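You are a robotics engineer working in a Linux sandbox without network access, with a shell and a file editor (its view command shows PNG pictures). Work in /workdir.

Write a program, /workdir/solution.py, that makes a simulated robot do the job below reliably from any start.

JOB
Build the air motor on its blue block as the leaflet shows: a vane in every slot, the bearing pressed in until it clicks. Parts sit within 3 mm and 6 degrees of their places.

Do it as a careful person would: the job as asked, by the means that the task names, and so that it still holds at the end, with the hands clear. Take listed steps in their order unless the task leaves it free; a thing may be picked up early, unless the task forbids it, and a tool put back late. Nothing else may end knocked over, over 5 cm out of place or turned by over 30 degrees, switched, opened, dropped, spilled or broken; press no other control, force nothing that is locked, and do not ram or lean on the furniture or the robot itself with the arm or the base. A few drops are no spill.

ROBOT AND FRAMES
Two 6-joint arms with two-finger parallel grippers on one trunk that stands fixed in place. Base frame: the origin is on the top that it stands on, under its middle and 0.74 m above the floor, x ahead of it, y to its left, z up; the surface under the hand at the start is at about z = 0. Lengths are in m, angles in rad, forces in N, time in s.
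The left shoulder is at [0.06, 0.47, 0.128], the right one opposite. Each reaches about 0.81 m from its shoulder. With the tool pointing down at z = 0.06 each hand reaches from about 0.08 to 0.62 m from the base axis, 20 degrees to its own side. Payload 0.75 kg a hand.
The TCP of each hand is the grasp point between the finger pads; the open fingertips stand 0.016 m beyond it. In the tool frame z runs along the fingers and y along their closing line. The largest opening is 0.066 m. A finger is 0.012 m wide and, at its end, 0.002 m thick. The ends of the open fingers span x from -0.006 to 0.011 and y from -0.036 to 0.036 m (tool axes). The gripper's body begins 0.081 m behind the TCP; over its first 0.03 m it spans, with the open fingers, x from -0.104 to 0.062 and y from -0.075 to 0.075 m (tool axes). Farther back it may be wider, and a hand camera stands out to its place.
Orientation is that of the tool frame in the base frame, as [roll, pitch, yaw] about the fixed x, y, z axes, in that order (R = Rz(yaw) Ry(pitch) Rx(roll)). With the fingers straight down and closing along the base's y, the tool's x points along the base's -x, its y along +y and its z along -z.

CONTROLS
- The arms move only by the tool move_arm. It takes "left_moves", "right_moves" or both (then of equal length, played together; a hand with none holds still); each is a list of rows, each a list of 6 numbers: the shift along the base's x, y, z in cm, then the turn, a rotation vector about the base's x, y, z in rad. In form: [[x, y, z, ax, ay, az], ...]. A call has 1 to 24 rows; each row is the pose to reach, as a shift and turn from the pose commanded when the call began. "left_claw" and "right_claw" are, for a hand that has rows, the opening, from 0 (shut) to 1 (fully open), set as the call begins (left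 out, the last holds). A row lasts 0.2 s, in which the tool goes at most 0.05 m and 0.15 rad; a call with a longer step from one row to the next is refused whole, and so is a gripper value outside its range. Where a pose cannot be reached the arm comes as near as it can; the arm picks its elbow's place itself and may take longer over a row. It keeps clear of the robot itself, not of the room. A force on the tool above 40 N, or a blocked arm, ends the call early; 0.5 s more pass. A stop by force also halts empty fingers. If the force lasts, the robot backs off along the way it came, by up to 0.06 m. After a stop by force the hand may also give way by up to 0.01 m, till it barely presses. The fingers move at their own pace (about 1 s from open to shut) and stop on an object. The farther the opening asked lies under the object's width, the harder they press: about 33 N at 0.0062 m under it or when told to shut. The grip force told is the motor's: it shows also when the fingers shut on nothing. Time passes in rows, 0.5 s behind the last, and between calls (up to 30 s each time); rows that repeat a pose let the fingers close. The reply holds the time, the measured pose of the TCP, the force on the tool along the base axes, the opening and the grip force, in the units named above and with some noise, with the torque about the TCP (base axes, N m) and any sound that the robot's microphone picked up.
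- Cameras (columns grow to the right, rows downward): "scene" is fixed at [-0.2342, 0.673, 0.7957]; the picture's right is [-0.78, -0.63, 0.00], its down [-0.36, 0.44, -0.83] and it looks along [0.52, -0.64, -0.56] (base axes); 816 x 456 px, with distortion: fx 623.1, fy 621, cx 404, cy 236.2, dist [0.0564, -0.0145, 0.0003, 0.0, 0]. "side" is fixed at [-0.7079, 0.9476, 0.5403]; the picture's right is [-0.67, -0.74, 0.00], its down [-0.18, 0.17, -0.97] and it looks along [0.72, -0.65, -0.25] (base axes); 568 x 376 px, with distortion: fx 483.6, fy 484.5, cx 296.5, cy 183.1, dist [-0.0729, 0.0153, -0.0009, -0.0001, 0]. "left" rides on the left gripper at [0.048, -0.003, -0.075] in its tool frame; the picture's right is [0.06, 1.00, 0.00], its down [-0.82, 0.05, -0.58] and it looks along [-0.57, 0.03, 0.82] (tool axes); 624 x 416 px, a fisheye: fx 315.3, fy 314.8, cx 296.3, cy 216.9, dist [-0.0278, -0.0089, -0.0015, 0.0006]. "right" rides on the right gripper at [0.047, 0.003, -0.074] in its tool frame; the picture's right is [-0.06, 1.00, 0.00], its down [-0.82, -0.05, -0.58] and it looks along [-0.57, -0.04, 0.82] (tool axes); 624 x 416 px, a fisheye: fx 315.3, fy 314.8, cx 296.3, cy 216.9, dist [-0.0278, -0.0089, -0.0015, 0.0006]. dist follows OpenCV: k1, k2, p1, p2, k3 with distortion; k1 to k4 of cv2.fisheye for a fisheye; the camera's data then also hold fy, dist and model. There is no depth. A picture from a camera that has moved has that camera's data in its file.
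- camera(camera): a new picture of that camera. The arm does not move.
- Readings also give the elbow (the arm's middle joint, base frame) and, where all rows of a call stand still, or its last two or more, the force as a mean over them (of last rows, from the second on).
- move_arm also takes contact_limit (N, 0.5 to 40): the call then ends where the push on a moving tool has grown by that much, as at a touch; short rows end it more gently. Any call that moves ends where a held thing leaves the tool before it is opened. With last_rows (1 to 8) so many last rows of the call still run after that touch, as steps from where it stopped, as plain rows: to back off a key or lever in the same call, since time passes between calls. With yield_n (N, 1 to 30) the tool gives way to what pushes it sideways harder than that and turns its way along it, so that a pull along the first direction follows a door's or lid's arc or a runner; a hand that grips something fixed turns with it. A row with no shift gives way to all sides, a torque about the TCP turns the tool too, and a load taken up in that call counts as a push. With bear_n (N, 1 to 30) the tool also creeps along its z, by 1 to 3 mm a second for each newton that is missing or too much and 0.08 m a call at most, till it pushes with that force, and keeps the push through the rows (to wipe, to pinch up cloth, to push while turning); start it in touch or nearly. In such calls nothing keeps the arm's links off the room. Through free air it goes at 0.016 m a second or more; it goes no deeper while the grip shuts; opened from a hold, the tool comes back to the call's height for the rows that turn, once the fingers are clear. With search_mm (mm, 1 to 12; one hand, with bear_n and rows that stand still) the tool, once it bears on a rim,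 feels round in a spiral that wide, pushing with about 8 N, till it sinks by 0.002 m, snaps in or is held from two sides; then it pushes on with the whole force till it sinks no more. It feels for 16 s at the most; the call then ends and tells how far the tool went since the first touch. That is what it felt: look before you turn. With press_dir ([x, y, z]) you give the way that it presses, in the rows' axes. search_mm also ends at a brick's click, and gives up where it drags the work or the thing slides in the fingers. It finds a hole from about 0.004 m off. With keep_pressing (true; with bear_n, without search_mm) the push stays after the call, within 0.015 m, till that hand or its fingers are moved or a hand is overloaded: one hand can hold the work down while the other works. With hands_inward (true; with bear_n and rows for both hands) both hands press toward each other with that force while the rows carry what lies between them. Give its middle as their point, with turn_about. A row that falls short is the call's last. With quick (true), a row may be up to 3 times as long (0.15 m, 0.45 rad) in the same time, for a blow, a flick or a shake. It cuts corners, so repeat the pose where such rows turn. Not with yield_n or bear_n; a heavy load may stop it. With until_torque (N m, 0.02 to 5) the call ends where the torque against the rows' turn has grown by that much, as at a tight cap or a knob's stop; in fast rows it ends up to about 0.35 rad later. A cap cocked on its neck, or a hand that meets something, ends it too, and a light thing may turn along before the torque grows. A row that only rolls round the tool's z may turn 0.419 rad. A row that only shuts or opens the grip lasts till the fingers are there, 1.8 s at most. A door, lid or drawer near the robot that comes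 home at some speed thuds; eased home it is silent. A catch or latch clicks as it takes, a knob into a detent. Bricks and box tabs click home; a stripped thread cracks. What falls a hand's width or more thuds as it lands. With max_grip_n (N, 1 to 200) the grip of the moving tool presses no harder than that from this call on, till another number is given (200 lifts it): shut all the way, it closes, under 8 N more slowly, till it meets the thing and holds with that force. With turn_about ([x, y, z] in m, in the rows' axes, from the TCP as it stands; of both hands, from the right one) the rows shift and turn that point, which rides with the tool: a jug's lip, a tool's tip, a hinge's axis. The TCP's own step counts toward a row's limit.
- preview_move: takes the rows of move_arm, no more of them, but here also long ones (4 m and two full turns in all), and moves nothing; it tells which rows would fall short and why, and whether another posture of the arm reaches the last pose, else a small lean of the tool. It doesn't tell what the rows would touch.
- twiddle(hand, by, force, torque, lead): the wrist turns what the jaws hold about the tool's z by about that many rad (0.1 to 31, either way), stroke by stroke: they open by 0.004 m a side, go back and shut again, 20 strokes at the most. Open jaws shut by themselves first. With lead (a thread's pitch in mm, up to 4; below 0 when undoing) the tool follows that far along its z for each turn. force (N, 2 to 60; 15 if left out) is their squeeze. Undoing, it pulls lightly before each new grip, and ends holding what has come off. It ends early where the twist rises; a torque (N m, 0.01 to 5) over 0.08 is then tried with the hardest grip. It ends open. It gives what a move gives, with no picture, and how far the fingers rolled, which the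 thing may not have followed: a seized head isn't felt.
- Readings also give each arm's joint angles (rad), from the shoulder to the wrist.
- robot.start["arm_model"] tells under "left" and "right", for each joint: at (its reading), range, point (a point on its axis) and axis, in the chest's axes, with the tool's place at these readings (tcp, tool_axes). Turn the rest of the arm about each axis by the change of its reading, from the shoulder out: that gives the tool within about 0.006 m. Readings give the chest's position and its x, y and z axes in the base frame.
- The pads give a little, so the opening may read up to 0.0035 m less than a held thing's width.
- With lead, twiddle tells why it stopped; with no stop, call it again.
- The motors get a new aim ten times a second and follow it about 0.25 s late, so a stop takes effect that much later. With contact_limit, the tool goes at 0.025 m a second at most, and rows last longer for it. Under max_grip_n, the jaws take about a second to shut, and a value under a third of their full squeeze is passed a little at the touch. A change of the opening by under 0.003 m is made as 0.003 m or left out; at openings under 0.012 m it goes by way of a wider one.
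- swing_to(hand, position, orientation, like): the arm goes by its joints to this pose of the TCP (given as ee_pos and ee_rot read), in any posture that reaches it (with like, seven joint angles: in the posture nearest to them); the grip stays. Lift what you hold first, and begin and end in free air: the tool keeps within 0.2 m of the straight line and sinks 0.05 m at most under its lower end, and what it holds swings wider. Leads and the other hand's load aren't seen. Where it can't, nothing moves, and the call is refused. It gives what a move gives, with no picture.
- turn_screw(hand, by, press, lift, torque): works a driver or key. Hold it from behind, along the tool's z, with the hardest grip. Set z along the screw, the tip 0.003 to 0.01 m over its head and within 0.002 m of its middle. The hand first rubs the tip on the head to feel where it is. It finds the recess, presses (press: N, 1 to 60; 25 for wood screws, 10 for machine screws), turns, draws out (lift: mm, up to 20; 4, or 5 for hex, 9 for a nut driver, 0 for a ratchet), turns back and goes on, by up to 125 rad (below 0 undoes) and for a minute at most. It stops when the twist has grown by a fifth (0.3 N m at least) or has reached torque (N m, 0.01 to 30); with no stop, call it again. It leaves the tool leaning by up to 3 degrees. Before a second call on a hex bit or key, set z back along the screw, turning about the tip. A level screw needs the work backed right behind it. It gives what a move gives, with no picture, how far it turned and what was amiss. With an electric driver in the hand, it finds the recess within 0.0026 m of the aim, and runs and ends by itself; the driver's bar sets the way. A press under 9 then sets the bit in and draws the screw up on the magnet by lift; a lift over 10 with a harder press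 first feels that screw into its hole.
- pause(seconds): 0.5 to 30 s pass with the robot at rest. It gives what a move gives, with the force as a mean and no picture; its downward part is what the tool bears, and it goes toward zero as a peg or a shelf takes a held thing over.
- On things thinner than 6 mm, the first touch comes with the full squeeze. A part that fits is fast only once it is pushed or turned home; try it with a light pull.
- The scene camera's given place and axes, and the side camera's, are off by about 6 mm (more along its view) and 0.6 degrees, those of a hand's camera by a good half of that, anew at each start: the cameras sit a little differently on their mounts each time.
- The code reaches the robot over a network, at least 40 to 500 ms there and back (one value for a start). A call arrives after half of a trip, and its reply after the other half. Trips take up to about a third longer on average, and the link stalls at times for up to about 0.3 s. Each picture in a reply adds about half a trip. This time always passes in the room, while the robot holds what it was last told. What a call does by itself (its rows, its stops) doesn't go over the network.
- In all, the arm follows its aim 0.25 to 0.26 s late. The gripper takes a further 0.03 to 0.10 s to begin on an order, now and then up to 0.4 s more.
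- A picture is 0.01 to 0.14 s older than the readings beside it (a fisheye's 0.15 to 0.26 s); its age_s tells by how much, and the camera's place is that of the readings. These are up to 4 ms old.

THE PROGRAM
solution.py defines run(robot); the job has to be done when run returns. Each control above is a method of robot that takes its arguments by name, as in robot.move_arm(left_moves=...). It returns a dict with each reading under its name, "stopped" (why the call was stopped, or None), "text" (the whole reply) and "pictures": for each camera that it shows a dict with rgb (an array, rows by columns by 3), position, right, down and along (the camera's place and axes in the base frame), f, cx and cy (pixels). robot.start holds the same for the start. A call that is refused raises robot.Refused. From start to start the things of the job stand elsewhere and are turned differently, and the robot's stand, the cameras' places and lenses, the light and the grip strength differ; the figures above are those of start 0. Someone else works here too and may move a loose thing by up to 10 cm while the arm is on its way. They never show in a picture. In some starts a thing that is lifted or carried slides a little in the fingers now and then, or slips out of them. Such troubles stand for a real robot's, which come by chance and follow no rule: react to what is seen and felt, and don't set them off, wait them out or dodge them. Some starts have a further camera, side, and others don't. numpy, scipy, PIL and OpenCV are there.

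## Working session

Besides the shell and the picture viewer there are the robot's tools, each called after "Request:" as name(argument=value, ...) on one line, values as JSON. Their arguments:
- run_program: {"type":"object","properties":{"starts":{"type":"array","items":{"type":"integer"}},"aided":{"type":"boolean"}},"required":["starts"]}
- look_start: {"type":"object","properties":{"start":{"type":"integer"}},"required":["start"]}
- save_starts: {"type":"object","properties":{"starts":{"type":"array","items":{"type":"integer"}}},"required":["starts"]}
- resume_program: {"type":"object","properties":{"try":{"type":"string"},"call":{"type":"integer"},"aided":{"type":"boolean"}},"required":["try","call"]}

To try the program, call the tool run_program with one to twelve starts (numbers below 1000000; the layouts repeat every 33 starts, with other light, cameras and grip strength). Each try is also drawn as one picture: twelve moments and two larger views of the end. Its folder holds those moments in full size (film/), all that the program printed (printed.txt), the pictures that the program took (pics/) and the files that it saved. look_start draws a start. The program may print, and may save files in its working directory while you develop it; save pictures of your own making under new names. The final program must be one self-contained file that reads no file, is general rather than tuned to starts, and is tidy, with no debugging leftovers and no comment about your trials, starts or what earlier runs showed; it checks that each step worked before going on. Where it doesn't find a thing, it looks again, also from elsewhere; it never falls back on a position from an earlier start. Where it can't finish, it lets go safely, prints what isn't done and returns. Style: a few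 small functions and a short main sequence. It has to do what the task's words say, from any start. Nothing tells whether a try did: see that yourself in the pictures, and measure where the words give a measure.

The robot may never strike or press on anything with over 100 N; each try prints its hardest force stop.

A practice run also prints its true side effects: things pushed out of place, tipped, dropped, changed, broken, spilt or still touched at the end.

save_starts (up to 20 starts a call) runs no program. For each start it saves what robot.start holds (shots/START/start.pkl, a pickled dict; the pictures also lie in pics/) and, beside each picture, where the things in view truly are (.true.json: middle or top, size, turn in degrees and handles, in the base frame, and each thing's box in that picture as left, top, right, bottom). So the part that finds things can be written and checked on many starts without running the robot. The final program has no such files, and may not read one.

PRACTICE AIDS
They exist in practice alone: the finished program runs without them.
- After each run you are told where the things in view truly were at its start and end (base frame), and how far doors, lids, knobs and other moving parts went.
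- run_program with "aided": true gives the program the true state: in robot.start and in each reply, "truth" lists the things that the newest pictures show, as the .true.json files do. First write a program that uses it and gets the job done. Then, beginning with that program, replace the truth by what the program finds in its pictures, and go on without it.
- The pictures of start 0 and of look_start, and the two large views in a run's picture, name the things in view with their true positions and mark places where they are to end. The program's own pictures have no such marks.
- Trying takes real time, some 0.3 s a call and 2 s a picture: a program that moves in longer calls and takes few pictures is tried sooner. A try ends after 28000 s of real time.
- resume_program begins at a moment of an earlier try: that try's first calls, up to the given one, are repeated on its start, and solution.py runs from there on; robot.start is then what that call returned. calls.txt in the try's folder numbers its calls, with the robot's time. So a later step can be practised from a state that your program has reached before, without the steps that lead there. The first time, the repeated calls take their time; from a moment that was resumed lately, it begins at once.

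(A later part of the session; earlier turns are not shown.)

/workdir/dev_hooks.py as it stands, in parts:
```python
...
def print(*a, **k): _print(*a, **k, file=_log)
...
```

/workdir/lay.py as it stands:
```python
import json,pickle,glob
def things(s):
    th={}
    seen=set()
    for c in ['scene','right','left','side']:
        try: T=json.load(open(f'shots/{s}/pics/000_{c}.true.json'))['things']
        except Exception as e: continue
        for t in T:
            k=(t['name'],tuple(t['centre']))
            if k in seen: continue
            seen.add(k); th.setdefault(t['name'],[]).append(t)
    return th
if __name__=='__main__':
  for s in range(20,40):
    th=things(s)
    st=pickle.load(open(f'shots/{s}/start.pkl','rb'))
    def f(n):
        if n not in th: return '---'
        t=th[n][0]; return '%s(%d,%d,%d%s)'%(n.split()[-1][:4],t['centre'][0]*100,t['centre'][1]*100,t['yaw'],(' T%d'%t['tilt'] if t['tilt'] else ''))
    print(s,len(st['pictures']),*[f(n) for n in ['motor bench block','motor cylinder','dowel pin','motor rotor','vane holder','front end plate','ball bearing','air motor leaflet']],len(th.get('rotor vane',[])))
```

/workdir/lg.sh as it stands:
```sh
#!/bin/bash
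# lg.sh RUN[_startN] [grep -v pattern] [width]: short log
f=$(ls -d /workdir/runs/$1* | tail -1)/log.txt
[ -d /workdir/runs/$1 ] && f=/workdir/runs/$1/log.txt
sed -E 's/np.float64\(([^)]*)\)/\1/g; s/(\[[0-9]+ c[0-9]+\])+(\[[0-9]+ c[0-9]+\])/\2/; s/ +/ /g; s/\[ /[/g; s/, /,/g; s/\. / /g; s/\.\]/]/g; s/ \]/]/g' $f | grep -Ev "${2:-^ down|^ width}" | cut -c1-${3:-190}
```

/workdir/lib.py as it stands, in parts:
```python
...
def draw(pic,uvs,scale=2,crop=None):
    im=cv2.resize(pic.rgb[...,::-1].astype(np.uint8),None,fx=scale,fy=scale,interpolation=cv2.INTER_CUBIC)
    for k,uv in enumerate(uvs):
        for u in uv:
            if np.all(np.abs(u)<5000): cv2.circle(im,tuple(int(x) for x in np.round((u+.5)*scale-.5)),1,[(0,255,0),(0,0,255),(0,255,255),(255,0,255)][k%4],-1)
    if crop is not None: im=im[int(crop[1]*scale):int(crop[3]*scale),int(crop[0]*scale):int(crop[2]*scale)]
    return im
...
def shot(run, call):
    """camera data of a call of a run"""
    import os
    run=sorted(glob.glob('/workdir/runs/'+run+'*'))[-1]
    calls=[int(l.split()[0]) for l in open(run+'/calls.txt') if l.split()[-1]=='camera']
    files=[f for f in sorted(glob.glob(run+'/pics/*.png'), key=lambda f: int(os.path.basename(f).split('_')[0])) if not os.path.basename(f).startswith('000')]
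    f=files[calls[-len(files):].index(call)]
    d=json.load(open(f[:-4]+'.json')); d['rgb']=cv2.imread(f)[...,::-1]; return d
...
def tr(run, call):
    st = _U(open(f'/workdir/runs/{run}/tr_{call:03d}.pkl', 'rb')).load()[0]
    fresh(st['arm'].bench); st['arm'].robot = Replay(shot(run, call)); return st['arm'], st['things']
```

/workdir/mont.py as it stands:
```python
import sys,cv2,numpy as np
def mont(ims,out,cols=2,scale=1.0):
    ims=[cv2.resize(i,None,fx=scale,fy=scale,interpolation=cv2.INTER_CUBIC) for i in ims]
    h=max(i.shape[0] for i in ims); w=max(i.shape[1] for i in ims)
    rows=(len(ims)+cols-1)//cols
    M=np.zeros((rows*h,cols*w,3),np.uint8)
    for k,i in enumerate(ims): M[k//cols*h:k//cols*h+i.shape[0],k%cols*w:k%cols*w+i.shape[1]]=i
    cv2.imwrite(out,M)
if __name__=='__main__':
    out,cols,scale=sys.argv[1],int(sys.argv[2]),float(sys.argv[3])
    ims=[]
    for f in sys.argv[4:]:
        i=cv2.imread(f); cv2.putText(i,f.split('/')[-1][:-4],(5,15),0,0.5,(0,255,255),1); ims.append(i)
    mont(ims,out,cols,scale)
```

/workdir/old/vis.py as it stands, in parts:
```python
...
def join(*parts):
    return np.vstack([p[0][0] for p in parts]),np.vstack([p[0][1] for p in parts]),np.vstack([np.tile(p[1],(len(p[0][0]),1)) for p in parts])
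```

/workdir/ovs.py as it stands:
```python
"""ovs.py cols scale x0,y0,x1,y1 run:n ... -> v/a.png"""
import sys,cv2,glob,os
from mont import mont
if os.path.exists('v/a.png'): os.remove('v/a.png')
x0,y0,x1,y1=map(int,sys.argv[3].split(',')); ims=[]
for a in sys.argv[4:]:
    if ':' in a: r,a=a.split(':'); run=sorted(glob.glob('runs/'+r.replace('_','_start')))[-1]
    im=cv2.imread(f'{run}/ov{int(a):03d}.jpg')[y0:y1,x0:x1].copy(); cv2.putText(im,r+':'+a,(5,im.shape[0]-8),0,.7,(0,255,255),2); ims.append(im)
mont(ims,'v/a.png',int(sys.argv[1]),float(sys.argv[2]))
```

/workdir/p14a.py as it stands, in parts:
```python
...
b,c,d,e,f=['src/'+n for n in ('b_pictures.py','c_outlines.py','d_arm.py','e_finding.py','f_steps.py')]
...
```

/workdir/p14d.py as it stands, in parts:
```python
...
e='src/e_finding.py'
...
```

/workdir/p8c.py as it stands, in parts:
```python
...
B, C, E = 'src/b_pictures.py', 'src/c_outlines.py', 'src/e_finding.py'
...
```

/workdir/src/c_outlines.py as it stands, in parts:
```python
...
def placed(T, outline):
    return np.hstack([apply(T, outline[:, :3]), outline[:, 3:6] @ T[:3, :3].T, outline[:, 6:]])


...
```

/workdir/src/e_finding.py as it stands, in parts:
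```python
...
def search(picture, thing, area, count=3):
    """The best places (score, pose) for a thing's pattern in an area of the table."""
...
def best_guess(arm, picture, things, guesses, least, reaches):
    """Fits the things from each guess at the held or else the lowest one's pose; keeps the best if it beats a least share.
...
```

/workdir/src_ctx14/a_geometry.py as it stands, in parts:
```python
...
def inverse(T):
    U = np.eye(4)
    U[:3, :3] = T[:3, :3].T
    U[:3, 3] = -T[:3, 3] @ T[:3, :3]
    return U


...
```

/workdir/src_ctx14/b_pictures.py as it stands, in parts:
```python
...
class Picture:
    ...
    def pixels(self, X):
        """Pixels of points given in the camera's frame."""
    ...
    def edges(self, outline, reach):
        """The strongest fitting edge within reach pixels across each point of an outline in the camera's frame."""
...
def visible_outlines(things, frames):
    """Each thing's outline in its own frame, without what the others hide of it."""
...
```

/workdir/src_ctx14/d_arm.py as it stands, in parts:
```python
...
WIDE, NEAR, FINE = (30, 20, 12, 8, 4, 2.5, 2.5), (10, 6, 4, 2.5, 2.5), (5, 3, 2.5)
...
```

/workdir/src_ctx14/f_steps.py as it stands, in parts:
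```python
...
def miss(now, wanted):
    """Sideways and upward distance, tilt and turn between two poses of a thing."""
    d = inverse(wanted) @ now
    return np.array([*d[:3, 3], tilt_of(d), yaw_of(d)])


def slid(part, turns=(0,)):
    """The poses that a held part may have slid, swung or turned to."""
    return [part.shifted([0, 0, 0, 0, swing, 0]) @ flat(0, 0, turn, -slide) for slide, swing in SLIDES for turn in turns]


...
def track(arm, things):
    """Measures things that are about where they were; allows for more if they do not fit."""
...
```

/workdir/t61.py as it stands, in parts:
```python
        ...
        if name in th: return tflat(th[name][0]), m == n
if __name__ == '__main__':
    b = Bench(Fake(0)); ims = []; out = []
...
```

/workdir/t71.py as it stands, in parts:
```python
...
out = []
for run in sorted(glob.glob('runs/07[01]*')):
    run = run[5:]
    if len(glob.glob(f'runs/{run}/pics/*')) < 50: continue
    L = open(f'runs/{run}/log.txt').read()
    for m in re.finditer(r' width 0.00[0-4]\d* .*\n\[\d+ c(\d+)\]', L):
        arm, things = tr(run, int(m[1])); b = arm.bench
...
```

```bash
cd /workdir && python ovs.py 4 1.0 380,200,860,620 071_202:158 160 165 170 071_25:28 125 071_49:139 071_199:31 && cat > t72.py <<'EOF'
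# all false/true Slid alarms
from lib import *
import re, sys
for run in sorted(glob.glob('runs/07[01]*')):
    run = run[5:]
    if len(glob.glob(f'runs/{run}/pics/*')) < 50: continue
    L = open(f'runs/{run}/log.txt').read().split('\n')
    for k, l in enumerate(L):
        if 'AGAIN' in l:
            call = int(re.findall(r' c(\d+)\]', '\n'.join(L[:k + 1]))[-1])
            nxt = [x for x in L[k:] if ' peek' in x][:1]
            nxt = nxt and re.search(r'peek.*?\]', nxt[0])[0]
            if ' lower' in L[k - 1]: print(run, call, 'LOWER', re.sub(' +', ' ', L[k - 1])[-150:], nxt); continue
            arm, things = tr(run, call); part = things[-1]; seat = part.at
            p = track(arm, things); a = part.seen, part.fitting, round(part.clarity, 2), part.found
            best_guess(arm, p, things, slid(part), part.clarity + .35, WIDE[1:])
            print(run, call, part.name, a, (part.seen, part.fitting, round(part.clarity, 2)), (miss(part.at, seat) * 1e3).round(1), re.sub(' +', ' ', str(nxt)))
EOF
OMP_NUM_THREADS=1 python t72.py | sed -E 's/np.(float64|True_|False_)//g'
```

```text
071_start199 125 pin (42, 30, (0.13), ) (43, 37, (0.75)) [-1.5 -1.2 -1.3 52.3  1.1] peek pin 42 41 [-0.04 0. 0.1 1.08 -0.1 ]
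071_start199 132 pin (42, 28, (0.04), ) (43, 38, (0.71)) [-1.5 -1.  -1.3 47.9  0.6] peek pin 42 41 [-0.06 -0.01 0.07 1.87 -0.02]
071_start199 139 pin (42, 31, (0.19), ) (41, 37, (0.75)) [-0.8 -0.8 -0.8 21.   0.2] peek pin 42 39 [ 0. 0. -0. 0.4 0.02]
071_start199 150 pin (42, 31, (0.27), ) (43, 37, (0.71)) [-1.7 -1.2 -1.1 47.4  0.8] peek pin 42 41 [ 0.01 0.01 0.02 1.01 -0.06]
071_start202 429 vane (37, 16, (0.01), ) (43, 35, (0.54)) [ -9.4   0.8   2.4 260.1   8.4] peek vane 37 37 [ 0.06 -0. -0.06 1.1 -0.39]
071_start202 438 vane (37, 16, (0.01), ) (40, 31, (0.58)) [ -7.7   0.6   2.5 218.1  13. ] peek vane 37 36 [-0.04 -0.01 0.02 1.72 -0.49]
071_start202 447 vane (37, 19, (0.01), ) (41, 32, (0.57)) [ -7.9   1.    2.5 217.7  10.9] peek vane 37 37 [ 0.05 -0. -0.02 0.49 -0.01]
071_start202 454 vane (37, 14, (0.01), ) (42, 31, (0.56)) [ -8.3   0.5   2.2 239.3  -9. ] peek vane 37 37 [ 0.02 -0.01 -0.04 0.41 -0.34]
071_start202 463 vane (37, 16, (0.0), ) (40, 29, (0.57)) [ -7.4   0.4   2.2 216.  -13.4] peek vane 37 37 [-0. -0.01 -0.02 0.77 -0.31]
071_start202 472 vane (37, 16, (0.01), ) (41, 29, (0.58)) [ -8.    0.4   1.7 254.8 -14.5] peek vane 37 37 [ 0.02 0. -0.03 0.28 -0.04]
071_start202 479 vane (37, 20, (0.0), ) (43, 32, (0.55)) [ -8.8   0.3   1.6 265.2  -1.9] peek vane 37 37 [-0.02 -0. -0.02 0.97 -0.52]
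071_start25 113 pin (46, 25, (0.05), ) (47, 37, (0.57)) [-1.5 -0.8 -4.  31.3  4.5] peek pin 44 42 [ 3.86 0.93 -1.34 119.95 0.08]
071_start25 333 vane (42, 31, (0.28), ) (42, 34, (0.74)) [ -4.9   0.1   0.3 122.8   4.3] peek vane 41 40 [-0.17 -0.01 -0.36 4.11 0.73]
071_start44 369 LOWER [138 c369] lower vane 41.0 [ 0. -0.4 1.9 1.2 1.8] 8.5 [(83, 69), (13, 10), (78, 57), (46, 33), (22, 19)] true [-8. -2. -1.] tilt 1 peek vane 35 34 [-0.01 -0.01  0.01  0.69 -1.45]
071_start46 193 LOWER [63 c193] lower cylinder 44.8 [ 1.9 1.6 6.4 19.1 -5.8] 6.7 [(60, 58), (130, 33)] true [-3. 2. -1.] tilt 4 peek cylinder 127 95 [-1.73  1.04  0.12 65.87  4.6 ]
071_start46 208 LOWER [71 c208] lower cylinder 44.8 [-0.2 -0.9 -0. 4. -4. ] 4.7 [(66, 58), (127, 25)] true [-3. 1. -1.] tilt 5 peek cylinder 123 100 [-2.54  1.13  0.17 93.56 25.54]
071_start46 292 LOWER [108 c292] lower rotor 40.0 [-0.2 1.1 5.1 6.8 6.1] 10.7 [(56, 56), (0, 0), (68, 52), (86, 47)] true [-3. 2. -2.] tilt 1 peek rotor 87 61 [-0.88  0.4   1.91 20.43 11.84]
071_start46 520 LOWER [210 c520] lower vane 41.0 [0.5 0.3 2. 2.1 1.3] 8.8 [(50, 50), (13, 8), (105, 71), (97, 88), (17, 10)] true [-3. 1. 0.] tilt 1 peek vane 41 41 [ 0.11  0.01 -0.02  2.81  0.25]
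071_start46 529 LOWER [214 c529] lower vane 41.0 [0.7 0.2 1.8 3.2 4.4] 9.2 [(50, 50), (13, 10), (104, 71), (97, 83), (17, 12)] true [-3. 1. 0.] tilt 1 peek vane 41 41 [0.13 0.   0.01 3.42 0.09]
071_start47 388 LOWER [113 c388] lower rotor 9.0 [-0.2 -3.4 4.6 13.1 6.5] 8.3 [(56, 56), (13, 11), (84, 72), (60, 24)] true [-2. -0. -3.] tilt 2 peek rotor 89 66 [ 1.17  1.87 -0.05 28.28 -3.31]
071_start47 652 vane (38, 11, (0.01), False) (39, 34, (0.68)) [ 1.9  0.4  1.1 54.1 -8.4] peek vane 40 35 [ 2.81 0.3 0.75 84.98 -9.11]
071_start49 368 vane (43, 29, (0.11), ) (47, 37, (0.68)) [-13.7  -0.2   3.4 352.3  -0.2] peek vane 42 41 [-0.11 -0.03 -0.42 4.03 -0.16]
071_start58 114 pin (48, 27, (0.05), ) (47, 35, (0.73)) [-4.9 -1.6 -2.7 95.9  4.8] peek pin 48 38 [ 1.45 0.4 -2.7 31.19 -0.99]
```

View /workdir/v/a.png

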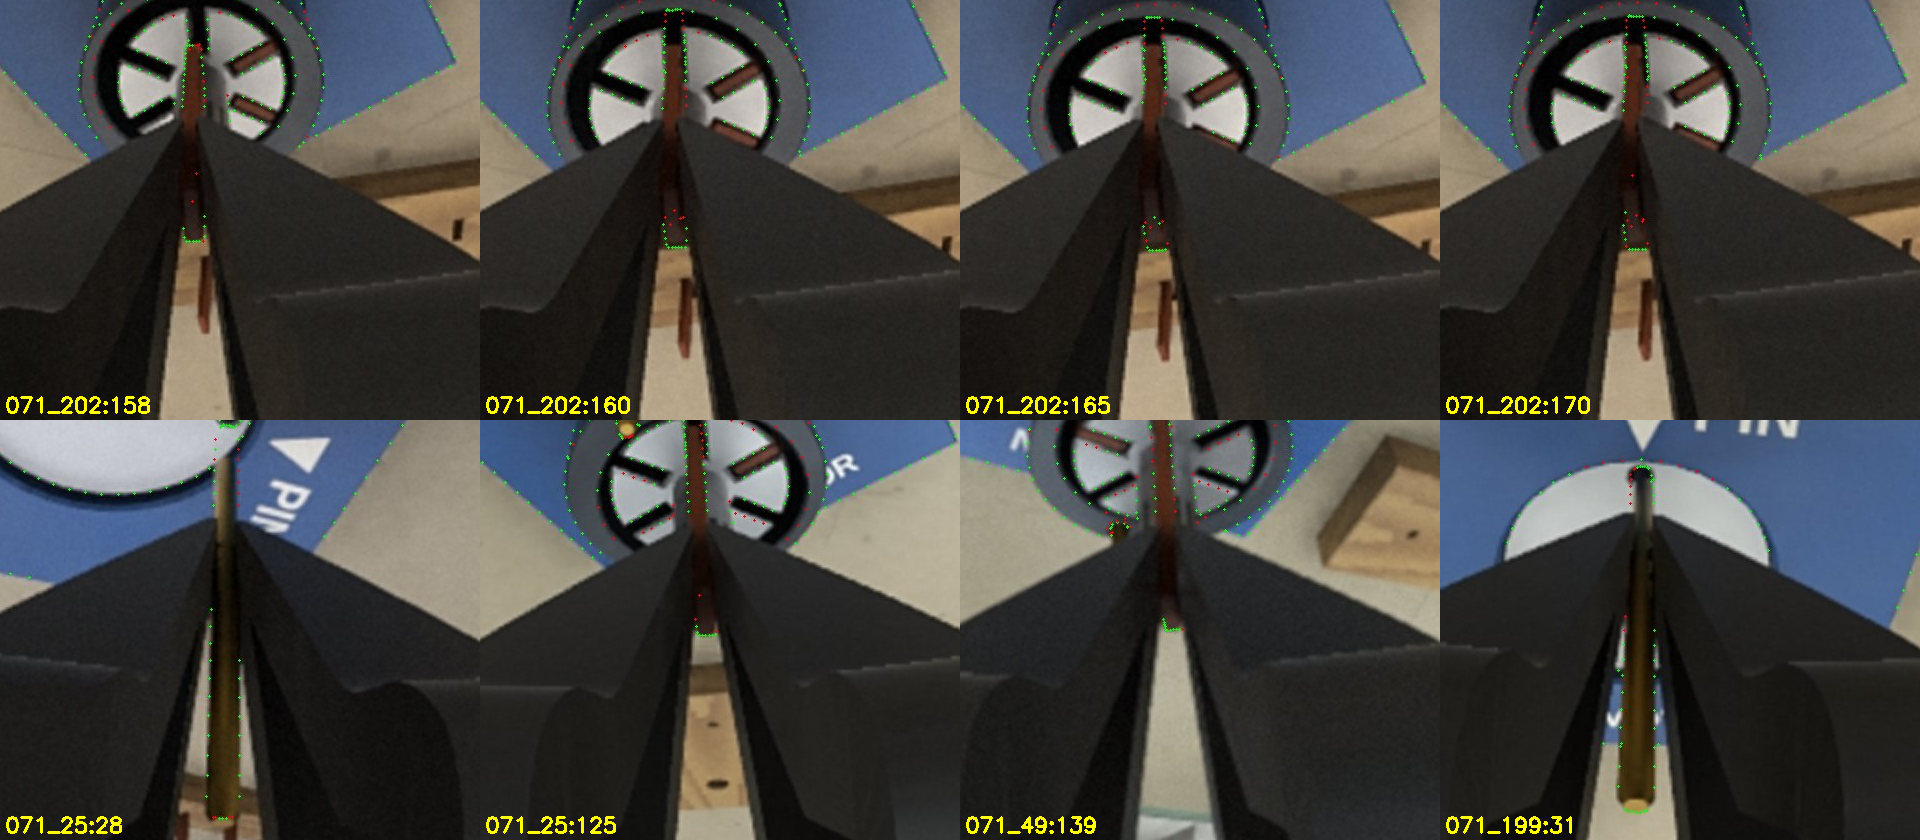

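```bash
cd /workdir && cat > t73.py <<'EOF'
from lib import *
import sys
ims = []
for run, calls, crop in (('071_start202', (425, 427, 429, 432), (268, 115, 308, 230)), ('071_start199', (121, 123, 125, 132), (270, 115, 310, 305))):
    for c in calls:
        try: arm, things = tr(run, c)
        except FileNotFoundError: print('no', c); continue
        part = things[-1]
        p = track(arm, things)
        fr = [inverse(p.eye) @ t.pose for t in things]
        o = placed(fr[-1], visible_outlines(things, fr)[-1]); f, n, seen, ok = p.edges(o, 2.5); uv = p.pixels(o[:, :3])
        good = (ok > 0) & (np.abs(np.sum((uv - f) * n, 1)) < 1)
        im = draw(p, [uv[seen & good], uv[seen & ~good]], 5, crop)
        im = cv2.copyMakeBorder(im, 0, 950 - im.shape[0], 0, 0, 0); ims.append(np.clip(im * 1.5, 0, 255).astype(np.uint8))
        print(c, part.seen, part.fitting, round(part.clarity, 2), arm.opening, np.sqrt(np.diag(part.cov)) * 1e3)
mont(ims, 'v/a.png', 8, 1.0)
EOF
OMP_NUM_THREADS=1 python t73.py
```

```text
425 37 37 0.73 0.0018 [0.35 0.08 0.5  3.23 7.14 8.35]
427 37 32 0.47 0.0018 [0. 0. 0. 0. 0. 0.]
429 37 16 0.01 0.0018 [0. 0. 0. 0. 0. 0.]
432 37 37 0.73 0.0018 [0.19 0.05 0.29 1.99 5.2  4.51]
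121 42 32 0.35 0.0028 [0. 0. 0. 0. 0. 0.]
123 42 31 0.25 0.0028 [0. 0. 0. 0. 0. 0.]
125 42 30 0.13 0.0028 [0. 0. 0. 0. 0. 0.]
132 42 28 0.04 0.0028 [0. 0. 0. 0. 0. 0.]
```

View /workdir/v/a.png

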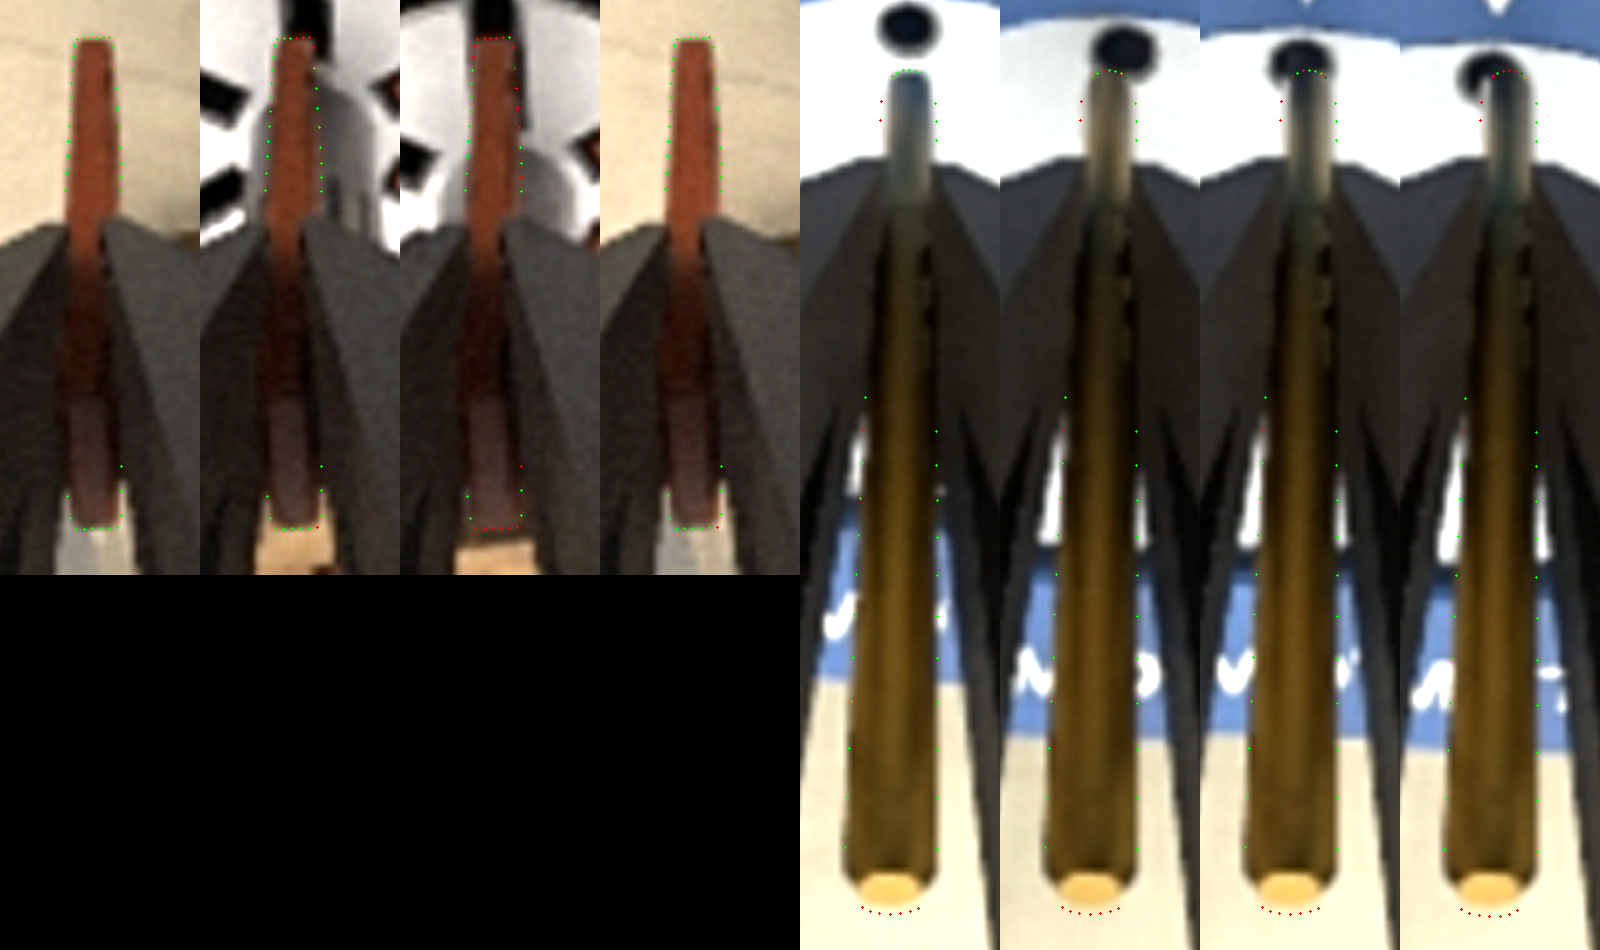

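```bash
cd /workdir && python - <<'EOF'
import re,glob,numpy as np
np.set_printoptions(precision=1,suppress=True)
for name in ('pin','vane'):
  n=0
  for f in sorted(glob.glob('/workdir/runs/0[4-7]*/log.txt')):
    T=open(f).read(); call=None; pics=len(glob.glob(f[:-7]+'pics/*'))>50
    for l in T.split('\n'):
        c=re.findall(r' c(\d+)\]',l)
        if c: call=c[-1]
        m=re.search(r' peek %s (\d+) (\d+) \[(.*?)\] (.*)'%name,l)
        if m:
            n+=1; v=np.array(m[3].split(),float)
            if np.abs(v[:3]).max()>0.8: print(name,f.split('/')[3],call,pics,m[1],m[2],v,m[4])
  print(n)
EOF
for d in runs/*; do n=$(ls $d/pics 2>/dev/null | wc -l); [ $n -gt 50 ] && echo -n "${d#runs/} "; done
```

```text
pin 047_start15 101 False 46 29 [  5.2  -1.4  -4.2 141.9   4.5] true [ 6.  5. -1.] tilt 9 
pin 060_start68 107 False 49 48 [  6.3  -3.8   4.3 267.5  -3. ] true [-2.  1. -4.] tilt 1 
pin 061_start117 107 False 45 40 [ 0.8  0.1 -1.   6.3  1.1] true [ 4.  4. -0.] tilt 0 
pin 061_start121 122 False 41 41 [ 0.1 -0.  -1.   2.3  0.1] true [ 1. -1. -0.] tilt 0 
pin 071_start25 111 True 46 36 [ -4.   -1.    2.2 117.5   1.3] true [-3.  4. -3.] tilt 1 
pin 071_start25 116 True 44 42 [  3.9   0.9  -1.3 120.    0.1] true [-3.  4. -1.] tilt 7 
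pin 071_start58 112 True 48 36 [ -4.7  -1.8  -0.2 184.7   9.4] true [-2.  4. -1.] tilt 1 
pin 071_start58 117 True 48 38 [ 1.4  0.4 -2.7 31.2 -1. ] true [-2.  4.  1.] tilt 11 
110
vane 060_start91 343 False 45 44 [  6.5   0.6 -10.2 121.4  -7.3] true [-7.  0. 10.] tilt 2 
vane 060_start91 527 False 44 44 [  9.   -0.1 -11.2 173.5  -3.2] true [-8.  2. 11.] tilt 3 
vane 061_start129 499 False 45 45 [ 4.8  0.1  3.7 52.2  7. ] true [-2. -1. -4.] tilt 2 
vane 061_start129 510 False 41 41 [ -4.5  -0.   -2.8 119.    0.8] true [-0. -1. -1.] tilt 2 
vane 064_start149 491 False 41 41 [-10.6  -0.2   1.2 274.2  -6.5] true [ 2.  1. -1.] tilt 16 
vane 071_start46 476 True 40 35 [ -9.4   0.5   1.8 262.7   6.8] true [-3.  2. -2.] tilt 13 
vane 071_start46 510 True 40 40 [-10.1   0.5   1.  252.3  13.3] true [-4.  1. -0.] tilt 14 
vane 071_start47 654 True 40 35 [ 2.8  0.3  0.8 85.  -9.1] true [-3. -3.  0.] tilt 17 
vane 071_start47 661 True 41 36 [ 3.1 -0.   0.9 81.7  6.6] true [-3. -3. -1.] tilt 16 
vane 071_start47 668 True 42 39 [ 2.2  0.1  0.8 57.3 -0.2] true [-3. -3. -0.] tilt 17 
vane 071_start47 675 True 43 38 [ 0.8  0.   0.3 21.3 -0.6] true [-4. -3. -1.] tilt 16 
431
067_start199 067_start200 067_start201 067_start202 067_start203 067_start204 067_start205 067_start206 067_start207 067_start208 067_start209 067_start210 070_start202 070_start25 070_start27 071_start199 071_start200 071_start202 071_start25 071_start44 071_start46 071_start47 071_start49 071_start58 071_start69 
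```

```bash
cd /workdir && cat > t74.py <<'EOF'
from lib import *
import sys, re
def pin_calls():
    for run in sorted(glob.glob('runs/07[01]*')):
        run = run[5:]
        if len(glob.glob(f'runs/{run}/pics/*')) < 50: continue
        call = None; step = ''
        for l in open(f'runs/{run}/log.txt'):
            c = re.findall(r' c(\d+)\]', l); call = int(c[-1]) if c else call
            if l.startswith('STEP'): step = l.split()[1]
            if step == 'set_pin' and (' peek' in l or ' held ' in l): yield run, call, 'peek' if ' peek' in l else 'held'
if __name__ == '__main__':
    ims = []; seen_ = set()
    for run, c, kind in pin_calls():
        if (run, kind) in seen_: continue
        seen_.add((run, kind))
        p = Picture(shot(run, c)); im = draw(p, [], 3, (275, 100, 320, 330)); im = np.ascontiguousarray(im)
        cv2.putText(im, run[9:] + kind[0], (2, 15), 0, .5, (0, 0, 255), 1); ims.append(im)
    mont(ims, 'v/a.png', 10, 1.0)
EOF
OMP_NUM_THREADS=1 python t74.py
```

```text
(no output)
```

View /workdir/v/a.png

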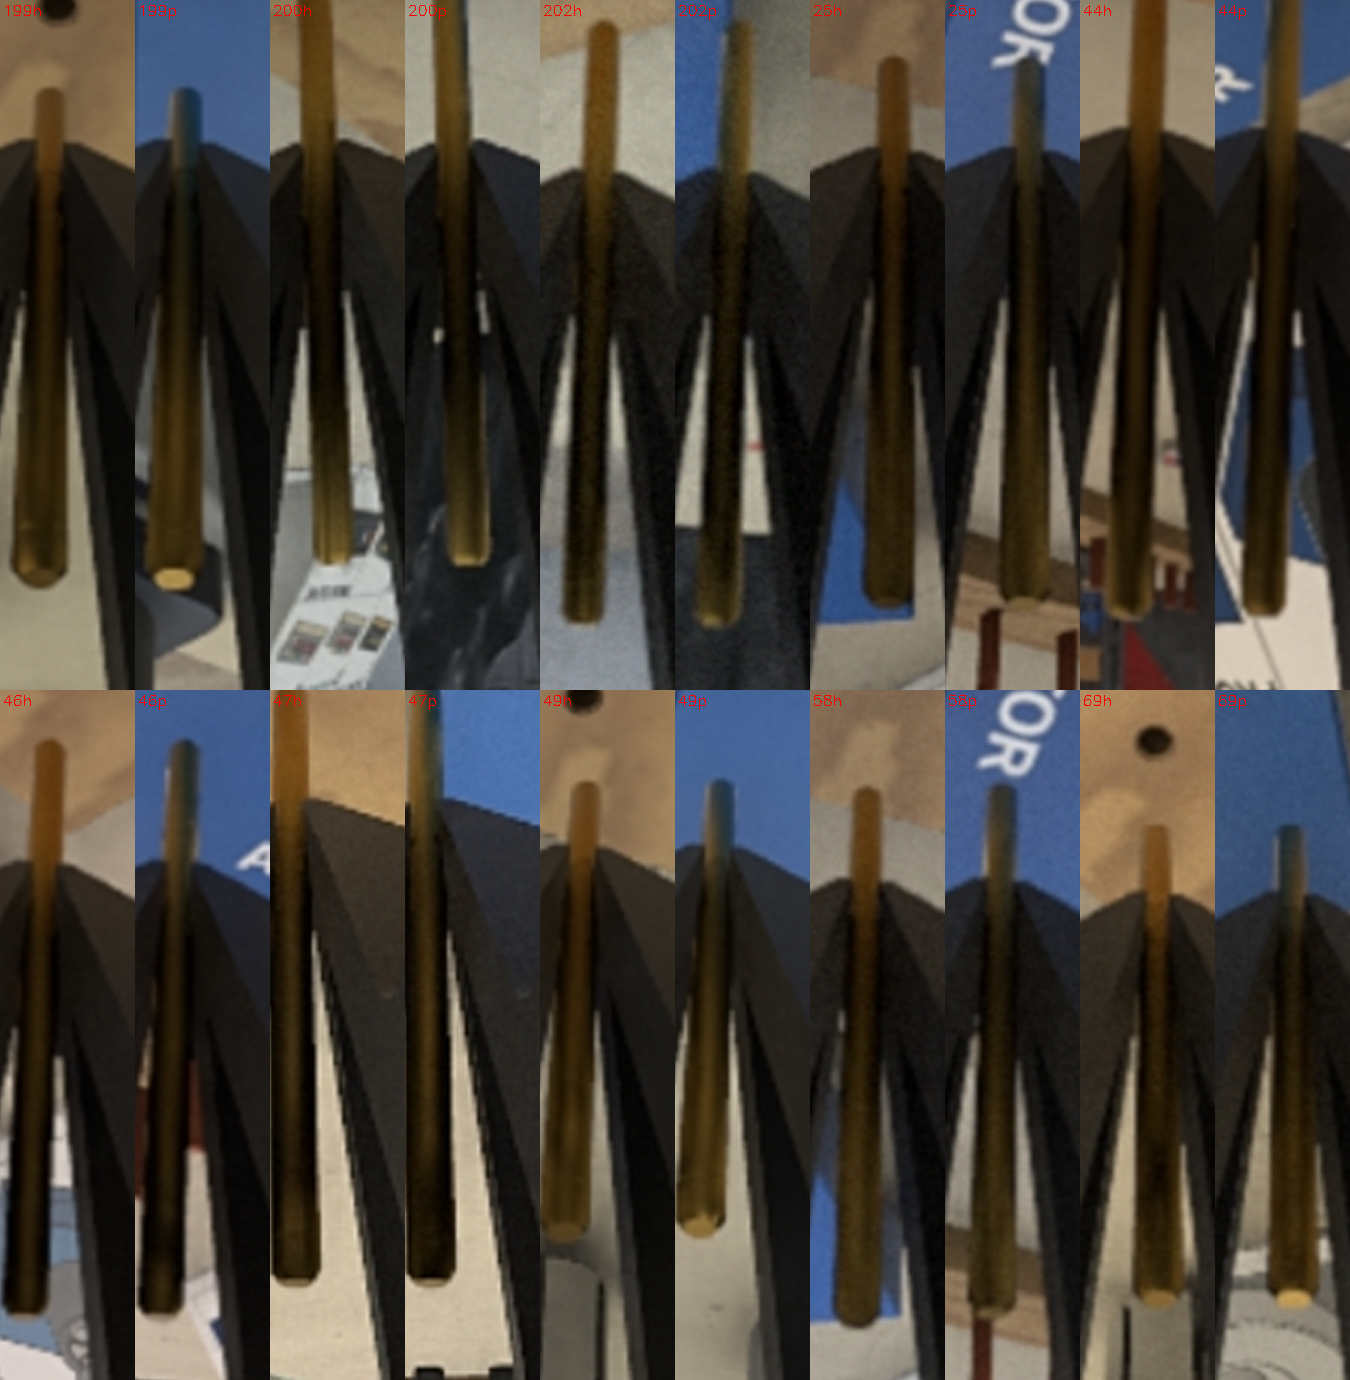

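```bash
cd /workdir && ./lg.sh 071_start200 'xxxx' 200 | grep calibrate | sed -E 's/(0\.[0-9]{2})[0-9]+/\1/g'; python - <<'EOF'
import re,glob,numpy as np
np.set_printoptions(precision=2,suppress=True,linewidth=200)
rows=[];E=[]
for f in sorted(glob.glob('/workdir/runs/0[3-7]*/log.txt')):
    M=re.findall(r'calibrate \[\((\d+), (\d+).*?\((\d+), (\d+).*\] \[(.*?)\]',open(f).read())
    if len(M)!=12: continue
    for a in (M[:6],M[6:]):
        sh=[int(m[3])/int(m[2]) for m in a]; e=np.array(a[-1][4].split(),int); E.append(e)
        rows.append((np.mean(sh),f.split('/')[3],np.array(sh),np.array([int(m[1])/max(1,int(m[0])) for m in a]),e[8:]))
rows.sort(key=lambda r:r[0])
for r in rows[:10]: print(round(r[0],2),*r[1:])
print(len(rows),np.median([r[0] for r in rows]), np.std(E,0))
EOF
python ovs.py 3 0.5 0,0,1248,832 071_200:1 2 3 4 5 6
```

```text
[1 c12]calibrate [(166,142,0.79),(76,47,0.40)] [1 -1 -9 -8 -12 -22 0 -3 -1 -2 2 2 -6 8]
[2 c14]calibrate [(168,138,0.75),(76,60,0.76)] [2 -1 -13 -7 -6 -25 0 -4 0 -3 2 2 -12 11]
[3 c16]calibrate [(168,142,0.76),(76,52,0.60)] [0 0 -15 -4 -4 -31 0 -4 0 -2 2 3 -12 11]
[4 c19]calibrate [(168,147,0.82),(76,46,0.58)] [1 -1 -13 -5 -7 -29 0 -4 0 -2 2 4 -12 11]
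[5 c22]calibrate [(167,140,0.75),(76,59,0.50)] [2 -1 -13 -6 -7 -29 0 -4 0 -2 2 4 -13 12]
[6 c24]calibrate [(168,144,0.78),(76,55,0.77)] [1 -1 -12 -2 -8 -34 0 -3 0 -2 2 4 -13 12]
[7 c29]calibrate [(158,148,0.89),(76,75,0.88)] [1 0 0 -9 -2 -7 0 0 2 3 -3 0 -4 -3]
[8 c31]calibrate [(158,148,0.87),(76,73,0.80)] [-1 0 2 -6 -3 35 0 0 2 3 -3 0 -5 -3]
[9 c33]calibrate [(168,167,0.94),(76,75,0.69)] [-1 0 0 -7 0 38 0 0 2 3 -3 -1 -5 -2]
[10 c36]calibrate [(168,168,0.95),(76,76,0.88)] [0 0 0 -8 0 40 0 0 2 3 -2 -1 -5 -2]
[11 c38]calibrate [(161,157,0.91),(76,73,0.72)] [-1 1 -1 -8 0 39 0 0 2 3 -3 -1 -5 -2]
[12 c40]calibrate [(157,154,0.92),(76,76,0.88)] [-1 0 0 -7 0 40 0 0 2 3 -2 -1 -6 -2]
0.7 071_start200 [0.62 0.79 0.68 0.61 0.78 0.72] [0.86 0.82 0.85 0.88 0.84 0.86] [  0  -2   2   4 -13  12]
0.71 070_start200 [0.74 0.82 0.68 0.62 0.72 0.71] [0.85 0.83 0.83 0.85 0.82 0.85] [  0  -2   2   5 -13  12]
0.75 064_start144 [0.59 0.66 0.84 0.92 0.72 0.79] [0.92 0.86 0.89 0.88 0.88 0.87] [2 2 1 0 2 3]
0.76 064_start164 [0.86 0.84 0.71 0.64 0.76 0.74] [0.87 0.85 0.89 0.87 0.84 0.84] [0 1 3 0 5 9]
0.76 070_start210 [0.62 0.64 0.91 0.89 0.75 0.76] [0.93 0.88 0.86 0.87 0.9  0.9 ] [ 0  1 -5  2  5 -2]
0.79 039_start20 [0.88 0.87 0.7  0.75 0.66 0.86] [0.88 0.83 0.84 0.88 0.88 0.86] [ 2  0  1  4  8 -1]
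0.79 061_start111 [0.66 0.64 0.89 0.89 0.78 0.84] [0.92 0.88 0.88 0.86 0.89 0.86] [-1 -2  5  1 11  1]
0.79 060_start68 [0.88 0.87 0.78 0.71 0.7  0.79] [0.86 0.83 0.83 0.83 0.86 0.87] [-3 -1 -2  0  4 -5]
0.79 042_start6 [0.66 0.74 0.91 0.76 0.66 1.  ] [0.91 0.9  0.88 0.92 0.87 0.98] [ 0 -2  4 -2 -1 -1]
0.8 040_start2 [0.91 0.89 0.74 0.63 0.76 0.86] [0.86 0.82 0.83 0.88 0.85 0.86] [ 0  0 -4  0  3 -1]
148 0.9703947368421051 [ 7.05  1.64  4.08 36.08 24.09 31.77  0.35  1.45  1.99  2.16  3.74  3.76  4.99  3.95]
```

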